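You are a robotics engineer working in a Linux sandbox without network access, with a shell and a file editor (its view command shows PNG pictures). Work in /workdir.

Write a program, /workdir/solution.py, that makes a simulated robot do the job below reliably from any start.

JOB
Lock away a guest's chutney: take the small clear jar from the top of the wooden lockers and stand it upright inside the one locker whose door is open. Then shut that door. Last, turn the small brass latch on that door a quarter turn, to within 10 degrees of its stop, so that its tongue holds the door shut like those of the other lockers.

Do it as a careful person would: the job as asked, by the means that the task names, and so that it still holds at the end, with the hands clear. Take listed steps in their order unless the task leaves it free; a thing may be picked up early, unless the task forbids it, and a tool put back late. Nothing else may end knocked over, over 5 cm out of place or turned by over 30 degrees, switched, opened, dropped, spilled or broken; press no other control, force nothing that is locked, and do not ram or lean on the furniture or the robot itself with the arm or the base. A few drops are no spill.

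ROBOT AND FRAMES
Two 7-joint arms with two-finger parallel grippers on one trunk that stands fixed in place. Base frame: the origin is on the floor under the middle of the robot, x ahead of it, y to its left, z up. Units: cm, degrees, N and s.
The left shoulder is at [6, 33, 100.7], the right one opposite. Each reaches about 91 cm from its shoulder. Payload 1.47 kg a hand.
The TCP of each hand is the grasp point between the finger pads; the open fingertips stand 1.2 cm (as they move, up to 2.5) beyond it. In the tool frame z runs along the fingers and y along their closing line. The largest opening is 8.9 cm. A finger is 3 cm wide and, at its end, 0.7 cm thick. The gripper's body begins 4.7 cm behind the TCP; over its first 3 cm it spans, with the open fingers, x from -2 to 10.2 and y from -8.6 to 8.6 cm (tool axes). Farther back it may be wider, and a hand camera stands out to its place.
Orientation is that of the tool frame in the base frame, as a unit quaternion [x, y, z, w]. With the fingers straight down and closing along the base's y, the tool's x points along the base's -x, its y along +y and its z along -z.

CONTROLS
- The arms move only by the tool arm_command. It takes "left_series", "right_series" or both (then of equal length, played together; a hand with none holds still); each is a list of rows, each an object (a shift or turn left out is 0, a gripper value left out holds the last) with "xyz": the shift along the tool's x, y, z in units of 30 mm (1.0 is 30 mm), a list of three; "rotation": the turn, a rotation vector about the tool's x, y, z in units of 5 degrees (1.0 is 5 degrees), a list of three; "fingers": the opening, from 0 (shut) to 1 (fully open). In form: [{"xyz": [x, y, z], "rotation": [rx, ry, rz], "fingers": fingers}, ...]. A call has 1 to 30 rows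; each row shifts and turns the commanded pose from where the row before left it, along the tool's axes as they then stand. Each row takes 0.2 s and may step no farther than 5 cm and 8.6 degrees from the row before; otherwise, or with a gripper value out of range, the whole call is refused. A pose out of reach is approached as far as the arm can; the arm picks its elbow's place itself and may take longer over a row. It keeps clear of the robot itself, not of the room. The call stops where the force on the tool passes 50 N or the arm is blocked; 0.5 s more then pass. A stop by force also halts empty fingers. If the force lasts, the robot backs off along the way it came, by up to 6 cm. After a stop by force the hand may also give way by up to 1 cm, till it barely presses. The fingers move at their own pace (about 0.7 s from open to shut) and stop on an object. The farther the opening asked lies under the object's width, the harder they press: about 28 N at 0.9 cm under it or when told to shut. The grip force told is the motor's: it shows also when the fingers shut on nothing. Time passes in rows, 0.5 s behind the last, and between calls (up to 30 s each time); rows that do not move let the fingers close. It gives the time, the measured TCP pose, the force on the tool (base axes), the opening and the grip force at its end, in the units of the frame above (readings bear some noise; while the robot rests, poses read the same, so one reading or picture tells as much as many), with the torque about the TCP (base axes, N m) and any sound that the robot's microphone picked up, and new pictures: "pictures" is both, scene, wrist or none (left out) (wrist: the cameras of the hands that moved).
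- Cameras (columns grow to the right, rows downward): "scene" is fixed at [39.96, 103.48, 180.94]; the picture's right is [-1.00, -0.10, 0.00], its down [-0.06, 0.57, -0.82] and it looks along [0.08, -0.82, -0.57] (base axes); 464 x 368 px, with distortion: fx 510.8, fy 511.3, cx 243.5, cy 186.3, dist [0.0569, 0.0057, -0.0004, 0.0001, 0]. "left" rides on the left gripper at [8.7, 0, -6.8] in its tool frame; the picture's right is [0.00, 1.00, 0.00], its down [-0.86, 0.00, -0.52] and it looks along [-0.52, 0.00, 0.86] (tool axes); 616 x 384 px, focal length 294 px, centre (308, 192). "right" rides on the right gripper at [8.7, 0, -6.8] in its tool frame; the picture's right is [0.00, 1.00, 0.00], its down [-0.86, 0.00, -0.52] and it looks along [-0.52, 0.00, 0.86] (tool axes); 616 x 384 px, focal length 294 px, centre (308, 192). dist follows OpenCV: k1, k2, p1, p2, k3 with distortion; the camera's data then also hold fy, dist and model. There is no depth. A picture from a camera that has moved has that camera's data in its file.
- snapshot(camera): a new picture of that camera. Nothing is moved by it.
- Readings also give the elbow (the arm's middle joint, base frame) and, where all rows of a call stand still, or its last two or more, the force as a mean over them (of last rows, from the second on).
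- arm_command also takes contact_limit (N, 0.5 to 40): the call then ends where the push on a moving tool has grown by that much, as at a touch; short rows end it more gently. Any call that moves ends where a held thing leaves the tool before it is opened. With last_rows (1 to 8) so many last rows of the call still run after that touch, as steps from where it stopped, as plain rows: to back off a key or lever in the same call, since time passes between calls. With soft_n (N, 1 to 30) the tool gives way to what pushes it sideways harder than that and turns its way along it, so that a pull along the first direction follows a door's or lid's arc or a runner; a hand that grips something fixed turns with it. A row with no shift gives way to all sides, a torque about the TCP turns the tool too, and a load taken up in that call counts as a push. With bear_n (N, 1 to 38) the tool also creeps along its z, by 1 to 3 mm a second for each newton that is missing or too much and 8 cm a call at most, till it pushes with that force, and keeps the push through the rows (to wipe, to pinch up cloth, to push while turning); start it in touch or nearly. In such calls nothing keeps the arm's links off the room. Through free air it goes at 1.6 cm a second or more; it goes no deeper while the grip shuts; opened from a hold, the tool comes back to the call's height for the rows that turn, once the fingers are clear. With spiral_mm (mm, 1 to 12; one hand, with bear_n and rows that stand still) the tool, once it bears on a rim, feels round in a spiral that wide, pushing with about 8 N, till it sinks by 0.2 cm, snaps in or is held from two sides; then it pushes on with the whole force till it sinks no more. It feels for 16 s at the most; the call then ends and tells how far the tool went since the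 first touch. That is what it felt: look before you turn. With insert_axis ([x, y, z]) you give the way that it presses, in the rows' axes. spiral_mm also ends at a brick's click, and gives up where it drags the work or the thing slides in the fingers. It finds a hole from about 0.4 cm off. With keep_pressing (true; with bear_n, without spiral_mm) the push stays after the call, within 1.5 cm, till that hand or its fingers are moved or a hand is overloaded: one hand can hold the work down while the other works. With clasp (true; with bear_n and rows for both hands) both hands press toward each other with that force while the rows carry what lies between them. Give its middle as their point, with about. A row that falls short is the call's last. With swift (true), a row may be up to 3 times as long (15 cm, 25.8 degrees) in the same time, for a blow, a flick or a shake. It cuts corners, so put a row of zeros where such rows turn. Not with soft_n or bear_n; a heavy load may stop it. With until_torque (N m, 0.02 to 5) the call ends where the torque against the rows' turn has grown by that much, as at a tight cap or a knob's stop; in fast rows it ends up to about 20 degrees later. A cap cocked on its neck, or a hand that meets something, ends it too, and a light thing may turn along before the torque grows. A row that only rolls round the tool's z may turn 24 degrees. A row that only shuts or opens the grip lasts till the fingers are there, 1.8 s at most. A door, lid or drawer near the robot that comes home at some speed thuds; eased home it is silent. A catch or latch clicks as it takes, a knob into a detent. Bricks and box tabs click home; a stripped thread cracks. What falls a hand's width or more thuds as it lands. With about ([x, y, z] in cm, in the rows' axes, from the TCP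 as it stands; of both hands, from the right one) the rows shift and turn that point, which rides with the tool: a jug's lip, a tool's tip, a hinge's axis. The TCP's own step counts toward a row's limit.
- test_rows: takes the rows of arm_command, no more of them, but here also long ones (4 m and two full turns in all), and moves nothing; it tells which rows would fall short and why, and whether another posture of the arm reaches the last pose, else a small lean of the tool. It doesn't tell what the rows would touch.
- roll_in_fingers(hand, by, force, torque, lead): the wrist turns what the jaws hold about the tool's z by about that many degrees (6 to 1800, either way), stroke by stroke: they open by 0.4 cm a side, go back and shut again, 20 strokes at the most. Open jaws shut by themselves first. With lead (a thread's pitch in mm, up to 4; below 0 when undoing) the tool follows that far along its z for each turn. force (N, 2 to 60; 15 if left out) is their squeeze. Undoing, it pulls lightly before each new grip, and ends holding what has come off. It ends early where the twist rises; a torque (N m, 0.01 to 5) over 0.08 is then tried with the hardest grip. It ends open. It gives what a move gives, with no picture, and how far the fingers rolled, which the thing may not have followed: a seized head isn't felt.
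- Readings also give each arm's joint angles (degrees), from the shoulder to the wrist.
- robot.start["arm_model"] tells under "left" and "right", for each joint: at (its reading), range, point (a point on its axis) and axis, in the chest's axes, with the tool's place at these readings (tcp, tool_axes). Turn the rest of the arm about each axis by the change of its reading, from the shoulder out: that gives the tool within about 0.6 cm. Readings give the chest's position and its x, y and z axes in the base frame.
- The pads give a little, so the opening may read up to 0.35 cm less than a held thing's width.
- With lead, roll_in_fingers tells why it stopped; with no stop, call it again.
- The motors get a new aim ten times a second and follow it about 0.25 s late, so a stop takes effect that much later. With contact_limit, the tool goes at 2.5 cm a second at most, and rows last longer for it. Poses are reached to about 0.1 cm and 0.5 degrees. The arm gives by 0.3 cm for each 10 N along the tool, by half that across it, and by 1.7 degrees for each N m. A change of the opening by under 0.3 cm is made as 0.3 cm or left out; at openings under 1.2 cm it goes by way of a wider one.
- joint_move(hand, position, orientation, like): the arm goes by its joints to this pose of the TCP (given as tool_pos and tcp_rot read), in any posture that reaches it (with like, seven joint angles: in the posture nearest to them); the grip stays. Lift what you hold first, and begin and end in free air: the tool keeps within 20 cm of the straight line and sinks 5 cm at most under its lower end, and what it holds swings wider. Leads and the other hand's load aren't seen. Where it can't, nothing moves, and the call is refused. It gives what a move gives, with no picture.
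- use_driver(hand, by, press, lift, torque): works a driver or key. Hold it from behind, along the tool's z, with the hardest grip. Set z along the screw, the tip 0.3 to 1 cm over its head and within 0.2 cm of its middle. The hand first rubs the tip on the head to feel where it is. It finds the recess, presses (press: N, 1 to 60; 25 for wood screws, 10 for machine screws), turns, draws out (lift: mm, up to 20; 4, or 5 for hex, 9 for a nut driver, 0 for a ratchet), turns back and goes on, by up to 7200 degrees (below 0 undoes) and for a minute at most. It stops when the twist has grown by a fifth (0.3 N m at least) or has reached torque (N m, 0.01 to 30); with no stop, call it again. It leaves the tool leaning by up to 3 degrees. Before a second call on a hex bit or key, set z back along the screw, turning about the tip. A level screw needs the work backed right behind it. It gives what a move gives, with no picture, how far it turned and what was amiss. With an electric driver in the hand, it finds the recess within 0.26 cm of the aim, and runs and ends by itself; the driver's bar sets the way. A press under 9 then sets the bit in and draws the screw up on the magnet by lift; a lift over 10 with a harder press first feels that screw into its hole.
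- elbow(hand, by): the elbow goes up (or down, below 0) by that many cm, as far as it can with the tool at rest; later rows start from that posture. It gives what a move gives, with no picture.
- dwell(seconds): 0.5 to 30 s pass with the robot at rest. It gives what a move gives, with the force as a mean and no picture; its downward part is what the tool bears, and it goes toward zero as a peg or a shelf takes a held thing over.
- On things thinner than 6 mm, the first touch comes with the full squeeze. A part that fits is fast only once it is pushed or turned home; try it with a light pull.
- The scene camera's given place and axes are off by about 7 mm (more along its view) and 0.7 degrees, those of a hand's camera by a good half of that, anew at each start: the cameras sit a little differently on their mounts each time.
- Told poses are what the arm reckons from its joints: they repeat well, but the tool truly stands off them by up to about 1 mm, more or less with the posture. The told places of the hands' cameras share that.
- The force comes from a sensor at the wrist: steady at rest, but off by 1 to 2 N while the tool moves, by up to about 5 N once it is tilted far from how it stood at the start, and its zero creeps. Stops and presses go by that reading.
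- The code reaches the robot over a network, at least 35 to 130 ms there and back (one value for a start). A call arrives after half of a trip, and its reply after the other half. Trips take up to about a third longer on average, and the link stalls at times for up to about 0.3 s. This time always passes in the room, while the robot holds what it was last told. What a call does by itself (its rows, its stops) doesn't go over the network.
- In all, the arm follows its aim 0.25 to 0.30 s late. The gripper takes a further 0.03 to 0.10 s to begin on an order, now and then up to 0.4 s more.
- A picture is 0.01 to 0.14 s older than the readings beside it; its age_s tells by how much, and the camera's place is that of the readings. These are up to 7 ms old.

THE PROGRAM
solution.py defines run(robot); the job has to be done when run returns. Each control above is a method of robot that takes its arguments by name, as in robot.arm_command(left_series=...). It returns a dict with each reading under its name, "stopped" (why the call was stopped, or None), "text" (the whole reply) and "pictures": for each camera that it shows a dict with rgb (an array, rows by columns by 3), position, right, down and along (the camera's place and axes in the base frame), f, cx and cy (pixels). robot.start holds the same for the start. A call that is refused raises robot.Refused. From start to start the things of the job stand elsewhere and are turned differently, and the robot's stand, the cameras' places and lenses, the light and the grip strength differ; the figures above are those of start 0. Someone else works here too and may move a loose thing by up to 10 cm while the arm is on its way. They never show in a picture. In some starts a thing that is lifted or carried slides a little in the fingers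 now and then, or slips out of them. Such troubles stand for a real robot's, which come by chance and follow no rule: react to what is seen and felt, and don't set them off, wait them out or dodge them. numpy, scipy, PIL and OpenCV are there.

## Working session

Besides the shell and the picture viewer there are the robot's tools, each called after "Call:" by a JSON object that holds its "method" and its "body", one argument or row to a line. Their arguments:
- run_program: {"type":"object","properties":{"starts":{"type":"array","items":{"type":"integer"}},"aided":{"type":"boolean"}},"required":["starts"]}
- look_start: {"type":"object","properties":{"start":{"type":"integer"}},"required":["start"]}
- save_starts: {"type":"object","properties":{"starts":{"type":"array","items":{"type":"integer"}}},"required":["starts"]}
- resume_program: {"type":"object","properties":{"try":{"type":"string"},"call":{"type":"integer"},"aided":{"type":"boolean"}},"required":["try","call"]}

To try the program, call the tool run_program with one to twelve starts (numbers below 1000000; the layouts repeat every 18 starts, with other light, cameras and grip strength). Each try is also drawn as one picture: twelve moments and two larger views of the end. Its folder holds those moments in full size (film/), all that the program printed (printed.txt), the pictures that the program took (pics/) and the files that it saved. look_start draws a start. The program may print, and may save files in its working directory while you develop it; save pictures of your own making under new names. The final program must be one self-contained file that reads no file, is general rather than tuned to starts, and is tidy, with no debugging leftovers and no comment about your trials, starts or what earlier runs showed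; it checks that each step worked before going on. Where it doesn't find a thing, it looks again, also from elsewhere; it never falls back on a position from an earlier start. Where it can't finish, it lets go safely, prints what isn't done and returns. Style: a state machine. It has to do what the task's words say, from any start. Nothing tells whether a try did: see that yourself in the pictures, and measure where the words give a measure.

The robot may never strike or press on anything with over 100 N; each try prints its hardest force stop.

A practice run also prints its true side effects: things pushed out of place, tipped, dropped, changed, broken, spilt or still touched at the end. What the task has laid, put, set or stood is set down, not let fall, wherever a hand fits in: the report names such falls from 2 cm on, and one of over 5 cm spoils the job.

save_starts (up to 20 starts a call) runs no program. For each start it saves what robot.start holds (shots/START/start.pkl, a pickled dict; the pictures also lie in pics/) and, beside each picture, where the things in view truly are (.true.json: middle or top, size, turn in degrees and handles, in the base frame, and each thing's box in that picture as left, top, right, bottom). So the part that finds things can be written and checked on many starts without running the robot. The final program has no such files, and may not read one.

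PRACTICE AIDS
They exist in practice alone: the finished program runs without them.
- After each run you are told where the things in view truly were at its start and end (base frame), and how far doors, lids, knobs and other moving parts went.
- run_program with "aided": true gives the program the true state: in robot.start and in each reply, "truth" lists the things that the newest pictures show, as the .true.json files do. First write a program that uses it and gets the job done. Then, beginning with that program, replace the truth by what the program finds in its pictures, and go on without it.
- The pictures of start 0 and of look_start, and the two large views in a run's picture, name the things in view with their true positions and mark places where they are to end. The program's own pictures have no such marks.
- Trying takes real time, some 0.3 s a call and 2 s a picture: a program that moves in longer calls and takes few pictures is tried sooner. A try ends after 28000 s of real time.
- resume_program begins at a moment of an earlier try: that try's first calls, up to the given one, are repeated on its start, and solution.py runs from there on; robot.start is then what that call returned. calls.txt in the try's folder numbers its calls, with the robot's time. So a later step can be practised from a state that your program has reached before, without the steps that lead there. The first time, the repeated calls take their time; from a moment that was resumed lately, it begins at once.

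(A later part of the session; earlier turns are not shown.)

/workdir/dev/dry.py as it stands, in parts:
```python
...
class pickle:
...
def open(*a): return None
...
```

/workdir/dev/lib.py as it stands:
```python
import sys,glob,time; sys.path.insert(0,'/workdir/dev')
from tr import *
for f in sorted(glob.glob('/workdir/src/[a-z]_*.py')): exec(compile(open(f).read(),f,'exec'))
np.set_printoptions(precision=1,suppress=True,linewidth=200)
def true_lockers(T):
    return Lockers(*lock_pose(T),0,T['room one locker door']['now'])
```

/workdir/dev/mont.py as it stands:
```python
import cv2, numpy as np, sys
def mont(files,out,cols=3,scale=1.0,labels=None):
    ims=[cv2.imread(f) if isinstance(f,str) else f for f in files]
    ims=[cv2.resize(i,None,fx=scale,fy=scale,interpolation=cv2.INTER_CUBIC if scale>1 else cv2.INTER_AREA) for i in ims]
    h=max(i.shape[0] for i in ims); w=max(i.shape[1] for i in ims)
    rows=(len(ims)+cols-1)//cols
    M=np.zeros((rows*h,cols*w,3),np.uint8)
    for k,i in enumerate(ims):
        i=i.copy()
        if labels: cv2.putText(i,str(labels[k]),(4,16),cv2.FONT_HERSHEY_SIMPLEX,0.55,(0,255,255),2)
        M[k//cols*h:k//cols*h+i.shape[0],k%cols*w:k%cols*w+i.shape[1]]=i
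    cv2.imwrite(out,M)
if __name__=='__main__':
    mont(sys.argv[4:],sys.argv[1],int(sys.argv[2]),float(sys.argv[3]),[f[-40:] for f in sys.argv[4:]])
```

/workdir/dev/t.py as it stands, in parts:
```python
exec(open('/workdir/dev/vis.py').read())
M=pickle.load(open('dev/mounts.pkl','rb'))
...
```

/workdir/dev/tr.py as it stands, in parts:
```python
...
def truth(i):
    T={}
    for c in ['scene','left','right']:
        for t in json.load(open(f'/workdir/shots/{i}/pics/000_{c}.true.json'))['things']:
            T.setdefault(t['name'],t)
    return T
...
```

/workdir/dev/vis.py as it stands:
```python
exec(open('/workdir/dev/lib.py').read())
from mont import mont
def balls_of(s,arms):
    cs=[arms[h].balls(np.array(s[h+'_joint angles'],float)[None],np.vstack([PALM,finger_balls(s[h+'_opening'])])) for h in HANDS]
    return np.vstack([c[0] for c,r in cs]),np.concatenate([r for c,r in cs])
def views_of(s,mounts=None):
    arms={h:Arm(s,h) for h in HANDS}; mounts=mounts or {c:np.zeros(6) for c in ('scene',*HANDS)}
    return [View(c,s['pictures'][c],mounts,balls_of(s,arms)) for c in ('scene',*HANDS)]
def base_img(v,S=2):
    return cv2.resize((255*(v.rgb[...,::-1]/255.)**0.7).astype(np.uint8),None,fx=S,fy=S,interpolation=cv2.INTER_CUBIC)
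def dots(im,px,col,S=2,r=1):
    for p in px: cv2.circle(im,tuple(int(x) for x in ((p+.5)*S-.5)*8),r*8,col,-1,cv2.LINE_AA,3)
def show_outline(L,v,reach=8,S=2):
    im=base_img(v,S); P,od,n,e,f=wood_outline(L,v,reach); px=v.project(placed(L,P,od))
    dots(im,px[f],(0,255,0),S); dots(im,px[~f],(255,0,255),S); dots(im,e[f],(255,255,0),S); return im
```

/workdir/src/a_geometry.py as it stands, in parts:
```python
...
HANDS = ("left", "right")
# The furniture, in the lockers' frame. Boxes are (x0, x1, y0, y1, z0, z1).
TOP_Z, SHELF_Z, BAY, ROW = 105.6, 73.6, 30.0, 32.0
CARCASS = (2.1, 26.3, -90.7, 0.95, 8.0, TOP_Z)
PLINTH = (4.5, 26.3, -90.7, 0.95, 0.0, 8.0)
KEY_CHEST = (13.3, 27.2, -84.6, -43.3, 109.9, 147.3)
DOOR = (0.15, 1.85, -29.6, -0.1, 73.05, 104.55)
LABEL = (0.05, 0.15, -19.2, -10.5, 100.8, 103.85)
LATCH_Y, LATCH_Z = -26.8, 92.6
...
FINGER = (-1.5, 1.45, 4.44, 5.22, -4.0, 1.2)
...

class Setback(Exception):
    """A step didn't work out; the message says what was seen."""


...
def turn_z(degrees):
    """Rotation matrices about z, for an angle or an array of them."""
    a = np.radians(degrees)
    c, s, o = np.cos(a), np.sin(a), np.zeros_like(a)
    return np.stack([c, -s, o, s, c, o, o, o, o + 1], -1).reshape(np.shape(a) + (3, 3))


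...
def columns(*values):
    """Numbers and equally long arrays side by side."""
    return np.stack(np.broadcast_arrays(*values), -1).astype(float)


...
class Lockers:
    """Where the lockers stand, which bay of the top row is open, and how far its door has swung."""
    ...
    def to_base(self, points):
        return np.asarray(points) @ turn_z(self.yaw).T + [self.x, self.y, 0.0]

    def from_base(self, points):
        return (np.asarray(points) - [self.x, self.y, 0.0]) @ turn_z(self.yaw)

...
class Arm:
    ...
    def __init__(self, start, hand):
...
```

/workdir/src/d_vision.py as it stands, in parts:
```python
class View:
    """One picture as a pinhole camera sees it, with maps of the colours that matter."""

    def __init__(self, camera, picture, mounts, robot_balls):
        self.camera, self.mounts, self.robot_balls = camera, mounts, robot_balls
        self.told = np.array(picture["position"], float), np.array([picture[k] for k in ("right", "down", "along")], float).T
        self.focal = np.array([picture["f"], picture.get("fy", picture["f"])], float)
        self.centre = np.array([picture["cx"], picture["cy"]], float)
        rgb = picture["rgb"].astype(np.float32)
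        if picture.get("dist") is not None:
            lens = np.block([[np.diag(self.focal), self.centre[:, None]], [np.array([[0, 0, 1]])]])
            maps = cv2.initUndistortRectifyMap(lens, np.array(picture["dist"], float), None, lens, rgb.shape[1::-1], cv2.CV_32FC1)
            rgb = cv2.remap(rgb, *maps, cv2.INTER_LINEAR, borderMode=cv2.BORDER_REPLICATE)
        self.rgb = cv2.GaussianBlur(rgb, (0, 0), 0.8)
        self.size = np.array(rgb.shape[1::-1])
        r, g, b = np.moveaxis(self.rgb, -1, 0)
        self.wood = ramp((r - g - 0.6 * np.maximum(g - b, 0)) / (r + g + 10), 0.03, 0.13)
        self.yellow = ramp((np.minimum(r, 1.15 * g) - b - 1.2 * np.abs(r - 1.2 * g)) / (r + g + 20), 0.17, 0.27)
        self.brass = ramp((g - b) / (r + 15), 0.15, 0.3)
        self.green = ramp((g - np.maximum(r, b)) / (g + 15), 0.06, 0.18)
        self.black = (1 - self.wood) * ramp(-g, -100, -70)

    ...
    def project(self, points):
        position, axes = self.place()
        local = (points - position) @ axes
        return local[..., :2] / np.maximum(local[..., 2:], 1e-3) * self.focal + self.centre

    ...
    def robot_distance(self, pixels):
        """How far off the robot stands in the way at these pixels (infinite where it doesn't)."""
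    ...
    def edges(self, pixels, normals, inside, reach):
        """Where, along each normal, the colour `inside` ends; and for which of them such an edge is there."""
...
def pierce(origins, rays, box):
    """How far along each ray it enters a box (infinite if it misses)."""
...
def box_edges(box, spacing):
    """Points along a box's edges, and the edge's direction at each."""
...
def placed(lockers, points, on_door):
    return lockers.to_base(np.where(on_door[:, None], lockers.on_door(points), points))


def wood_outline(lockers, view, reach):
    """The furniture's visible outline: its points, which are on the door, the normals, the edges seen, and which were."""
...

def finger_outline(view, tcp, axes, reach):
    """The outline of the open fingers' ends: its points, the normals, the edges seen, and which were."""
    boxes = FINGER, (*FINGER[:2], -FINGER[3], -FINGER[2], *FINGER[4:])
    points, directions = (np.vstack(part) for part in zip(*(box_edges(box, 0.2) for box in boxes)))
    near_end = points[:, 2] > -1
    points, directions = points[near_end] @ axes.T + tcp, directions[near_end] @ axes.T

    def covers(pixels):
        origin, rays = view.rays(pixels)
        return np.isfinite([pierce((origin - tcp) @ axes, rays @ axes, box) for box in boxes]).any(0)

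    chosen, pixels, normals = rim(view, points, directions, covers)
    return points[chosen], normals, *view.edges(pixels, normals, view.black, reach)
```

View /workdir/dev/a.png

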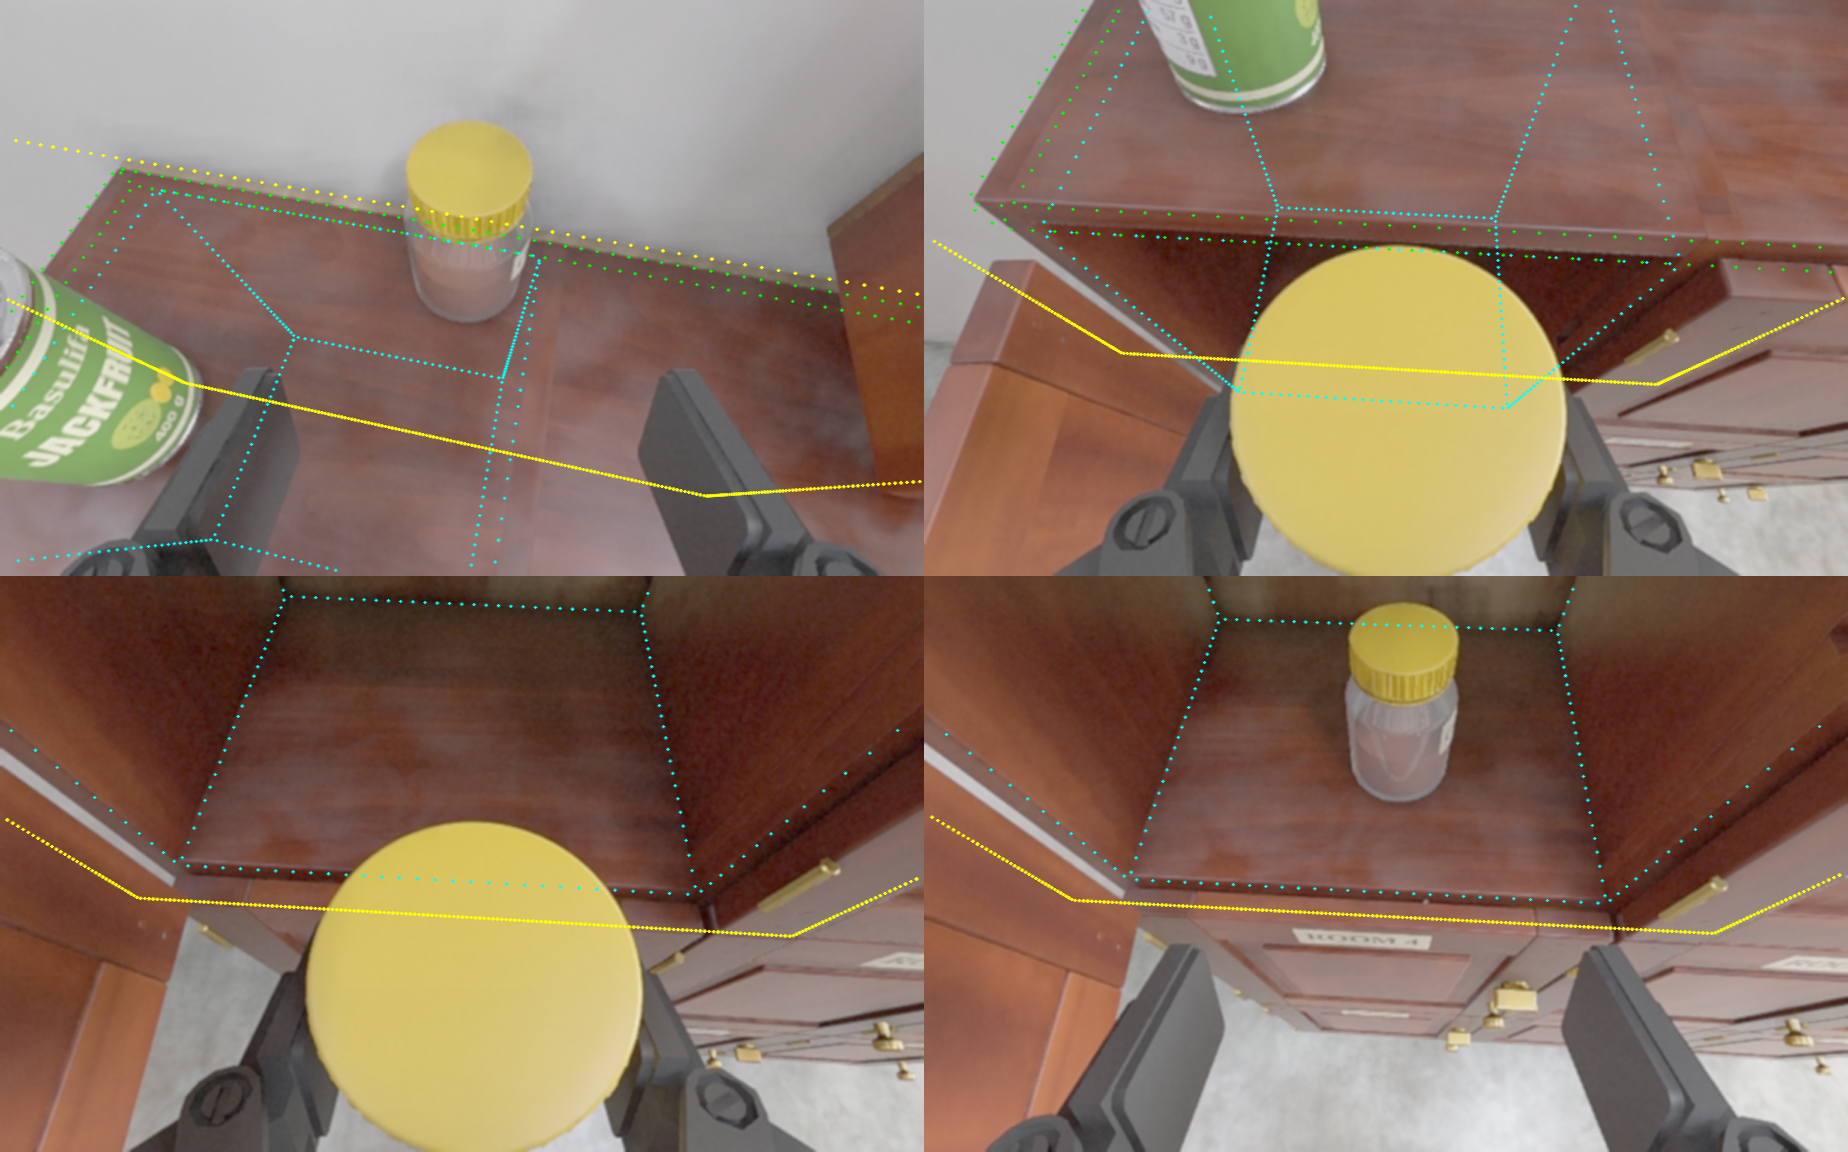

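```bash
cd /workdir; python3 - <<'E'
import re
p='src/a_geometry.py'; s=open(p).read()
for k,v in dict(CARCASS='(2.1, 26.3, -90.6, 0.9, 8.0, TOP_Z)',PLINTH='(5.3, 26.3, -90.1, -0.3, 0.0, 8.0)',KEY_CHEST='(13.4, 27.2, -84.4, -43.2, 110.0, 147.4)',DOOR='(0.2, 1.85, -29.55, -0.1, 73.1, 104.6)',LABEL='(0.1, 0.2, -19.2, -10.5, 100.7, 103.8)',FINGER='(-1.47, 1.46, 4.44, 5.22, -4.0, 1.1)').items():
    s=re.sub(rf'^{k} = .*$',f'{k} = {v}',s,flags=re.M)
s=s.replace('TOP_Z, SHELF_Z, BAY, ROW = 105.6, 73.6, 30.0, 32.0','TOP_Z, SHELF_Z, WALL_X, BAY, ROW = 105.6, 73.6, 27.2, 30.0, 32.0')
open(p,'w').write(s)
p='src/d_vision.py'; s=open(p).read()
s=s.replace('''    def __init__(self, camera, picture, mounts, robot_balls):
        self.camera, self.mounts, self.robot_balls = camera, mounts, robot_balls
''','''    def __init__(self, camera, picture, mounts, robot_balls, open_hand=None):
        self.camera, self.mounts, self.robot_balls = camera, mounts, robot_balls
        self.open_hand = open_hand      # the pose of the camera's own hand, if its fingers stand wide open
''')
s=s.replace('def finger_outline(view, tcp, axes, reach):\n    """The outline of the open fingers\' ends: its points, the normals, the edges seen, and which were."""\n','def finger_outline(view, reach):\n    """The outline of the open fingers\' ends: its points, the normals, the edges seen, and which were."""\n    tcp, axes = view.open_hand\n')
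s+='''

def guess_lockers(views, rng):
    """The lockers' rough place and open door: where the furniture's silhouette covers the wood best."""
    def samples(pitch):
        for view in views:
            pixels = np.mgrid[pitch // 2:view.size[0]:pitch, pitch // 2:view.size[1]:pitch].reshape(2, -1).T
            pixels = pixels[np.isinf(view.robot_distance(pixels))]
            origin, rays = view.rays(pixels)
            yield origin, rays.astype(np.float32), 2.5 * view.wood[pixels[:, 1], pixels[:, 0]] - 1.5

    def score(guesses, sampled):
        x, y, yaw, bay, swing = guesses.T
        turn, swung, total = turn_z(yaw).astype(np.float32), turn_z(-swing).astype(np.float32), 0
        for origin, rays, worth in sampled:
            origins, rays = (origin - columns(x, y, 0)[:, None]).astype(np.float32) @ turn, rays @ turn
            distance = np.minimum(pierce(origins, rays, (0, *CARCASS[1:])), pierce(origins, rays, KEY_CHEST))
            if swing.any():
                hinges = columns(0, -BAY * bay, 0)[:, None].astype(np.float32)
                distance = np.minimum(distance, pierce((origins - hinges) @ swung, rays @ swung, DOOR))
            total = total + np.isfinite(distance) @ worth
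        return total

    stands = np.mgrid[30:95:7, -60:135:7, :1].reshape(3, -1).T
    turns = [columns(*(stands @ turn_z(yaw).T)[:, :2].T, yaw, 0, 0) for yaw in range(-180, 180, 10)]
    sparse, dense = list(samples(26)), list(samples(14))
    best = np.vstack(turns)[np.argsort(-np.concatenate([score(guesses, sparse) for guesses in turns]))[:40]]
    for spread in (1.0, 1.0, 0.6, 0.4, 0.25, 0.15):
        fresh = best[rng.integers(len(best), size=400)]
        shake = rng.normal(0, spread, fresh.shape) * [3, 3, 4, 0, 12]
        fresh[:, :2] = np.einsum("nab,nb->na", turn_z(shake[:, 2])[:, :2, :2], fresh[:, :2])
        fresh += shake
        anew = rng.random(len(fresh)) < (0.8 if spread == 1 else 0.2)
        fresh[anew, 3:] = columns(rng.integers(3, size=anew.sum()), rng.uniform(10, 120, anew.sum()))
        guesses = np.vstack([best, fresh])
        best = guesses[np.argsort(-score(guesses, dense))[:20]]
    x, y, yaw, bay, swing = best[0]
    return Lockers(x, y, yaw, int(bay), swing)


def fit_lockers(lockers, views, reaches):
    """Lay the outlines of furniture and fingers on the pictures' edges. Corrects the cameras' mounts too."""
    mounts = views[0].mounts
    play = np.concatenate([MOUNT_PLAY[camera == "scene"] for camera in mounts])

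    def adopt(values):
        mounts.update(zip(list(mounts), values[4:].reshape(-1, 6)))
        return Lockers(*values[:3], lockers.bay, values[3])

    for reach in reaches:
        woodwork = [(view, *(part[found] for part in parts)) for view in views
                    for *parts, found in [wood_outline(lockers, view, reach)]]
        fingers = [(view, *(part[found] for part in parts)) for view in views if view.open_hand
                   for *parts, found in [finger_outline(view, reach)]]

        def misfit(values):
            trial = adopt(values)
            outlines = [(view, placed(trial, points, on_door), *rest) for view, points, on_door, *rest in woodwork] + fingers
            gaps = np.concatenate([((view.project(points) - seen) * normals).sum(1) for view, points, normals, seen in outlines])
            scale = reach / 4
            return np.r_[np.sign(gaps) * scale * np.sqrt(np.log1p((gaps / scale) ** 2)) / 2, values[4:] / play]

        start = np.r_[lockers.x, lockers.y, lockers.yaw, lockers.swing, np.concatenate(list(mounts.values()))]
        lockers = adopt(least_squares(misfit, start, max_nfev=12).x)
    return lockers


def agreement(lockers, views):
    """The shares of the whole outline, and of the door's, that lie on edges of the pictures."""
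    hits, door = [], []
    for view in views:
        points, on_door, normals, seen, found = wood_outline(lockers, view, 4)
        hits.append(found & (np.abs(((view.project(placed(lockers, points, on_door)) - seen) * normals).sum(1)) < 1.5))
        door.append(hits[-1][on_door])
    return tuple(part.sum() / max(len(part), least) for part, least in ((np.concatenate(hits), 300), (np.concatenate(door), 30)))
'''
open(p,'w').write(s)
p='src/a_geometry.py'; s=open(p).read()
s=s.replace('\n\nclass Setback','\n# How far a hand\'s camera, and the scene\'s, may sit off its told place: shifts and turns in its own axes.\nMOUNT_PLAY = (0.25, 0.25, 0.5, 0.25, 0.25, 0.25), (0.4, 0.4, 0.8, 0.4, 0.4, 0.4)\n\n\nclass Setback',1)
open(p,'w').write(s)
p='dev/vis.py'; s=open(p).read()
s=s.replace("View(c,s['pictures'][c],mounts,balls_of(s,arms))","View(c,s['pictures'][c],mounts,balls_of(s,arms),None if c=='scene' else (np.array(s[c+'_tool_pos']),Rotation.from_quat(s[c+'_tcp_rot']).as_matrix()))")
open(p,'w').write(s)
E
cat > dev/locktest.py <<'E'
exec(open('/workdir/dev/vis.py').read())
np.set_printoptions(precision=2)
M=pickle.load(open('dev/mounts.pkl','rb')); out={}
def err(L,T): return np.r_[T.from_base([L.x,L.y,0])[:2],(L.yaw-T.yaw+180)%360-180,L.bay,L.swing-T.swing]
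for i in range(int(sys.argv[1]),int(sys.argv[2])):
    V=views_of(start(i)); T=true_lockers(truth(i)); rng=np.random.default_rng(0)
    t=time.time(); G=guess_lockers(V,rng); t1=time.time(); L=fit_lockers(G,V,(24,14,8,5,3)); t2=time.time()
    print(i,err(G,T),err(L,T),np.array(agreement(L,V)),'dm',np.array([np.abs(V[0].mounts[c]-M[i][c])[:3].max() for c in HANDS]) if i in M else '','%.1f %.1f'%(t1-t,t2-t1))
    pickle.dump((L.__dict__,V[0].mounts),open(f'shots/{i}/fit.pkl','wb'))
E
export OMP_NUM_THREADS=1; python3 dev/locktest.py 0 27 > /tmp/o1 & python3 dev/locktest.py 27 54 > /tmp/o2; wait; cat /tmp/o1 /tmp/o2
```

```text
0 [ 1.25  0.08 -1.01  0.    0.07] [0.03 0.11 0.32 0.   0.14] [0.63 0.68] dm [0.07 0.08] 0.5 0.6
1 [ 0.89 -0.07  0.42  0.    0.69] [ 0.01 -0.07 -0.06  0.    0.13] [0.57 0.59] dm [0.04 0.03] 0.3 0.6
2 [ 1.15 -1.27  0.62  0.    2.66] [-0.04  0.03  0.09  0.   -0.01] [0.67 0.74] dm [0.04 0.02] 0.4 0.4
3 [ 0.45 -0.67  0.35  0.    0.95] [-0.05 -0.04 -0.07  0.   -0.24] [0.63 0.88] dm [0.03 0.04] 0.3 0.5
4 [ 1.27 -0.54 -0.    0.    1.42] [-0.05 -0.   -0.03  0.   -0.07] [0.64 0.78] dm [0.03 0.03] 0.4 0.5
5 [ 0.58 -0.19  0.49  0.    2.45] [-0.02  0.1  -0.    0.   -0.3 ] [0.63 0.86] dm [0.04 0.06] 0.4 0.5
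6 [0.47 0.06 1.22 0.   2.32] [-0.26  0.07  0.28  0.    0.5 ] [0.62 0.73] dm [0.03 0.04] 0.4 0.5
7 [ 1.13 -1.29  1.6   0.    5.09] [ 0.07  0.1  -0.08  0.   -0.26] [0.57 0.88] dm [0.04 0.03] 0.4 0.6
8 [ 0.72 -0.72 -0.68  0.    0.62] [ 0.04 -0.16 -0.2   0.   -0.13] [0.73 0.91] dm [0.05 0.04] 0.3 0.5
9 [ 0.4  -0.5  -0.05  0.    1.59] [-0.08 -0.13 -0.11  0.   -0.11] [0.72 0.75] dm [0.03 0.03] 0.4 0.4
10 [ 1.01  0.13  0.44  0.   -0.04] [-0.01  0.07  0.06  0.   -0.18] [0.63 0.83] dm [0.04 0.04] 0.3 0.6
11 [ 0.28 -2.49  2.8   0.    7.87] [ 0.15 -0.03  0.29  0.    0.14] [0.54 0.82] dm [0.05 0.04] 0.5 0.6
12 [ 0.05 -0.33 -0.47  0.   -1.71] [-0.01  0.01 -0.08  0.   -0.12] [0.73 0.75] dm [0.03 0.03] 0.3 0.4
13 [-0.2  -1.11  1.96  0.    3.09] [-0.03 -0.07 -0.02  0.    0.07] [0.6  0.71] dm [0.04 0.03] 0.3 0.5
14 [ 1.47 -0.64  0.2   0.    1.06] [-0.23  0.13  0.28  0.    0.21] [0.61 0.67] dm [0.04 0.04] 0.4 0.5
15 [ 0.31 -0.94  0.98  0.    3.92] [-0.04  0.02 -0.03  0.   -0.29] [0.67 0.9 ] dm [0.03 0.04] 0.3 0.4
16 [ 0.01 -0.88  1.45  0.    3.82] [ 0.01 -0.04  0.02  0.    0.19] [0.64 0.75] dm [0.04 0.01] 0.3 0.4
17 [ 0.2  -2.24  1.47  0.    6.69] [-0.02 -0.1  -0.21  0.    0.06] [0.59 0.9 ] dm [0.04 0.04] 0.5 0.5
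18 [ 0.85 -0.77  0.88  0.    3.66] [-0.09 -0.11 -0.06  0.   -0.06] [0.58 0.8 ] dm [0.02 0.02] 0.4 0.5
19 [-0.49 -2.34  1.34  0.    5.17] [ 0.01 -0.21 -0.07  0.    0.08] [0.7  0.84] dm [0.04 0.05] 0.4 0.5
20 [-0.27 -1.48  1.97  0.    4.19] [-0.08  0.04 -0.    0.    0.12] [0.64 0.71] dm [0.04 0.04] 0.4 0.5
21 [-0.6  -1.03  0.75  0.    2.4 ] [-0.    0.08 -0.23  0.   -0.35] [0.59 0.82] dm [0.04 0.03] 0.3 0.5
22 [ 0.6  -1.03 -0.28  0.    2.03] [-0.07 -0.1  -0.11  0.    0.11] [0.61 0.85] dm [0.04 0.03] 0.4 0.5
23 [-0.13 -0.54  1.75  0.    2.99] [-0.08  0.1   0.08  0.   -0.26] [0.7  0.92] dm [0.04 0.04] 0.3 0.4
24 [ 0.76 -0.91  1.01  0.    2.82] [-0.12 -0.01  0.03  0.    0.1 ] [0.59 0.73] dm [0.03 0.02] 0.3 0.4
25 [ 0.56 -0.63  0.55  0.    1.26] [ 0.09  0.13 -0.08  0.   -0.24] [0.61 0.88] dm [0.04 0.05] 0.5 0.4
26 [-0.38  0.42  0.63  0.    1.18] [-0.08  0.1   0.01  0.   -0.33] [0.61 0.92] dm [0.02 0.03] 0.4 0.4
27 [ 0.94 -0.88  1.69  0.    4.73] [-0.02 -0.13 -0.1   0.   -0.2 ] [0.75 0.85] dm [0.03 0.03] 0.4 0.4
28 [-0.09  0.07  0.99  0.    0.64] [-0.03  0.06 -0.03  0.   -0.04] [0.59 0.77] dm [0.03 0.04] 0.3 0.6
29 [-0.2  -1.55  0.75  0.    2.92] [-0.04  0.06 -0.02  0.   -0.25] [0.58 0.86] dm [0.03 0.04] 0.4 0.6
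30 [-0.21 -0.74  1.6   0.    2.88] [-0.08  0.01  0.09  0.   -0.06] [0.83 0.91] dm [0.04 0.03] 0.3 0.4
31 [ 0.82 -0.44  1.32  0.    1.98] [-0.02 -0.09 -0.01  0.   -0.07] [0.68 0.87] dm [0.04 0.02] 0.4 0.5
32 [ 0.91 -0.16  0.23  0.    1.78] [-0.02 -0.04  0.07  0.   -0.1 ] [0.65 0.87] dm [0.03 0.04] 0.4 0.6
33 [-0.29 -0.38  0.21  0.   -0.08] [-0.06  0.06 -0.    0.   -0.21] [0.71 0.77] dm [0.02 0.03] 0.4 0.5
34 [-0.15 -2.    2.25  0.    5.96] [-0.03 -0.06  0.08  0.    0.07] [0.71 0.89] dm [0.04 0.03] 0.4 0.5
35 [-0.4  -0.03  1.17  0.    1.74] [-0.08  0.08  0.15  0.   -0.06] [0.67 0.9 ] dm [0.03 0.03] 0.3 0.4
36 [ 0.15 -1.    0.47  0.    2.83] [-0.44 -0.11 -0.37  0.   -0.97] [0.55 0.83] dm [0.04 0.03] 0.3 0.6
37 [ 0.23 -0.01  0.93  0.    1.22] [ 0.19 -0.1  -0.18  0.   -0.01] [0.6  0.64] dm [0.05 0.04] 0.3 0.5
38 [-0.06  0.23  0.77  0.    1.72] [-0.03 -0.03  0.14  0.    0.08] [0.58 0.79] dm [0.07 0.02] 0.3 0.5
39 [-0.46 -2.    2.61  0.    4.12] [ 0.2  -0.24  0.17  0.    0.32] [0.58 0.83] dm [0.06 0.12] 0.4 0.6
40 [-0.38 -1.07  3.39  0.    5.76] [ 0.1  -0.01 -0.07  0.    0.04] [0.62 0.85] dm [0.05 0.03] 0.4 0.5
41 [ 1.47 -0.26  0.67  0.    2.94] [0.21 0.1  0.57 0.   0.46] [0.64 0.81] dm [0.09 0.09] 0.4 0.6
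42 [ 0.31 -1.73  1.22  0.    6.99] [-0.18  0.1   0.08  0.   -0.02] [0.56 0.8 ] dm [0.04 0.02] 0.3 0.5
43 [1.38 0.11 0.64 0.   0.96] [ 0.17  0.17  0.    0.   -0.26] [0.58 0.81] dm [0.05 0.06] 0.4 0.5
44 [ 0.11 -0.76  0.34  0.    2.44] [ 0.06 -0.08 -0.15  0.   -0.09] [0.61 0.81] dm [0.04 0.03] 0.3 0.4
45 [ 0.14 -0.23  0.26  0.   -0.63] [ 0.05 -0.08 -0.11  0.   -0.11] [0.67 0.89] dm [0.03 0.03] 0.4 0.4
46 [-0.56 -0.59  1.7   0.    2.83] [-0.09  0.13  0.17  0.   -0.14] [0.65 0.81] dm [0.04 0.04] 0.3 0.5
47 [ 0.91 -0.72  1.16  0.    1.38] [-0.12  0.08  0.12  0.   -0.13] [0.63 0.9 ] dm [0.03 0.06] 0.3 0.6
48 [-0.23 -0.19 -0.15  0.    1.39] [ 0.03 -0.11 -0.22  0.   -0.13] [0.75 0.75] dm [0.05 0.13] 0.3 0.5
49 [0.47 0.04 0.88 0.   1.18] [ 0.08 -0.08 -0.22  0.    0.01] [0.61 0.77] dm [0.05 0.04] 0.4 0.5
50 [-0.42 -2.58  1.53  0.    4.97] [-0.08 -0.07 -0.07  0.    0.14] [0.66 0.7 ] dm [0.03 0.03] 0.3 0.4
51 [-0.65 -0.7   0.72  0.    1.7 ] [-0.01 -0.06 -0.11  0.   -0.11] [0.62 0.94] dm [0.02 0.02] 0.3 0.4
52 [ 0.01 -1.11  0.    0.    1.45] [ 0.03 -0.09 -0.1   0.    0.12] [0.71 0.75] dm [0.05 0.02] 0.4 0.4
53 [-0.47 -0.7   0.68  0.    2.39] [-0.07 -0.03 -0.05  0.    0.02] [0.66 0.79] dm [0.04 0.02] 0.4 0.4
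```

```bash
cd /workdir; cat > dev/t.py <<'E'
exec(open('/workdir/dev/vis.py').read())
M=pickle.load(open('shots/1/fit.pkl','rb'))[1]
log=pickle.load(open('runs/007_start1/log.pkl','rb')); L=true_lockers(truth(1))
def V(k,c='right'): return View(c,log[k][2]['pictures'][c],M,None)
def circ(c,r,ax='z',n=48):
    a=np.linspace(0,2*np.pi,n); return np.array(c)+r*(columns(np.cos(a),np.sin(a),0) if ax=='z' else columns(0,np.cos(a),np.sin(a)))
def crop(v,P,c,half,S,m=None):
    px=v.project(L.to_base(P)); c=v.project(L.to_base(c)).round().astype(int)-half
    src=(255*(v.rgb[...,::-1]/255.)**0.6).astype(np.uint8) if m is None else cv2.cvtColor((255*getattr(v,m)).astype(np.uint8),cv2.COLOR_GRAY2BGR)
    im=cv2.warpAffine(src,np.array([[S,0,(.5-c[0])*S-.5],[0,S,(.5-c[1])*S-.5]]),(int(2*half*S),)*2,flags=cv2.INTER_CUBIC)
    dots(im,px-c,(255,255,0),S); return im
ims=[]
ly,lz=LATCH_Y,LATCH_Z
up=np.vstack([circ([0.1,ly,lz],1.05,'x'),box_edges((-2.3,-.2,ly-.35,ly+.35,lz-1.5,lz+1.5),.2)[0]])
fl=np.vstack([circ([0.1,ly,lz],1.05,'x'),box_edges((-2.3,-.2,ly-1.5,ly+1.5,lz-.35,lz+.35),.2)[0]])
for m in (None,'brass'):
    ims+=[crop(V(90),up,[-1,ly,lz],45,4.2,m),crop(V(92),up,[-1,ly,lz],55,3.45,m),crop(V(94),up,[-1,ly,lz],70,2.7,m),crop(V(119),fl,[-1,ly,lz],50,3.8,m),crop(V(77,'left'),up,[-1,ly,lz],40,4.7,m)]
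j=np.array([22.6,-24.7,0]); jar=np.vstack([circ(j+[0,0,115.4],2.7),circ(j+[0,0,113.5],2.7),circ(j+[0,0,105.6],3.1),circ(j+[0,0,111.5],3.1)])
t=np.array([11.2,-9,0]); tin=np.vstack([circ(t+[0,0,116.6],3.6),circ(t+[0,0,105.6],3.6)])
for m in (None,'yellow'):
    ims+=[crop(V(15),jar,j+[0,0,111],80,2.37,m),crop(V(19),jar,j+[0,0,112],100,1.9,m),crop(V(23),jar,j+[0,0,114],140,1.35,m),crop(V(0,'scene'),np.vstack([jar,tin]),(j+t)/2+[0,0,111],60,3.15,m),crop(V(15),tin,t+[0,0,109],110,1.72,m)]
mont(ims,'dev/a.png',5)
E
OMP_NUM_THREADS=1 python3 dev/t.py
```

```text
(no output)
```

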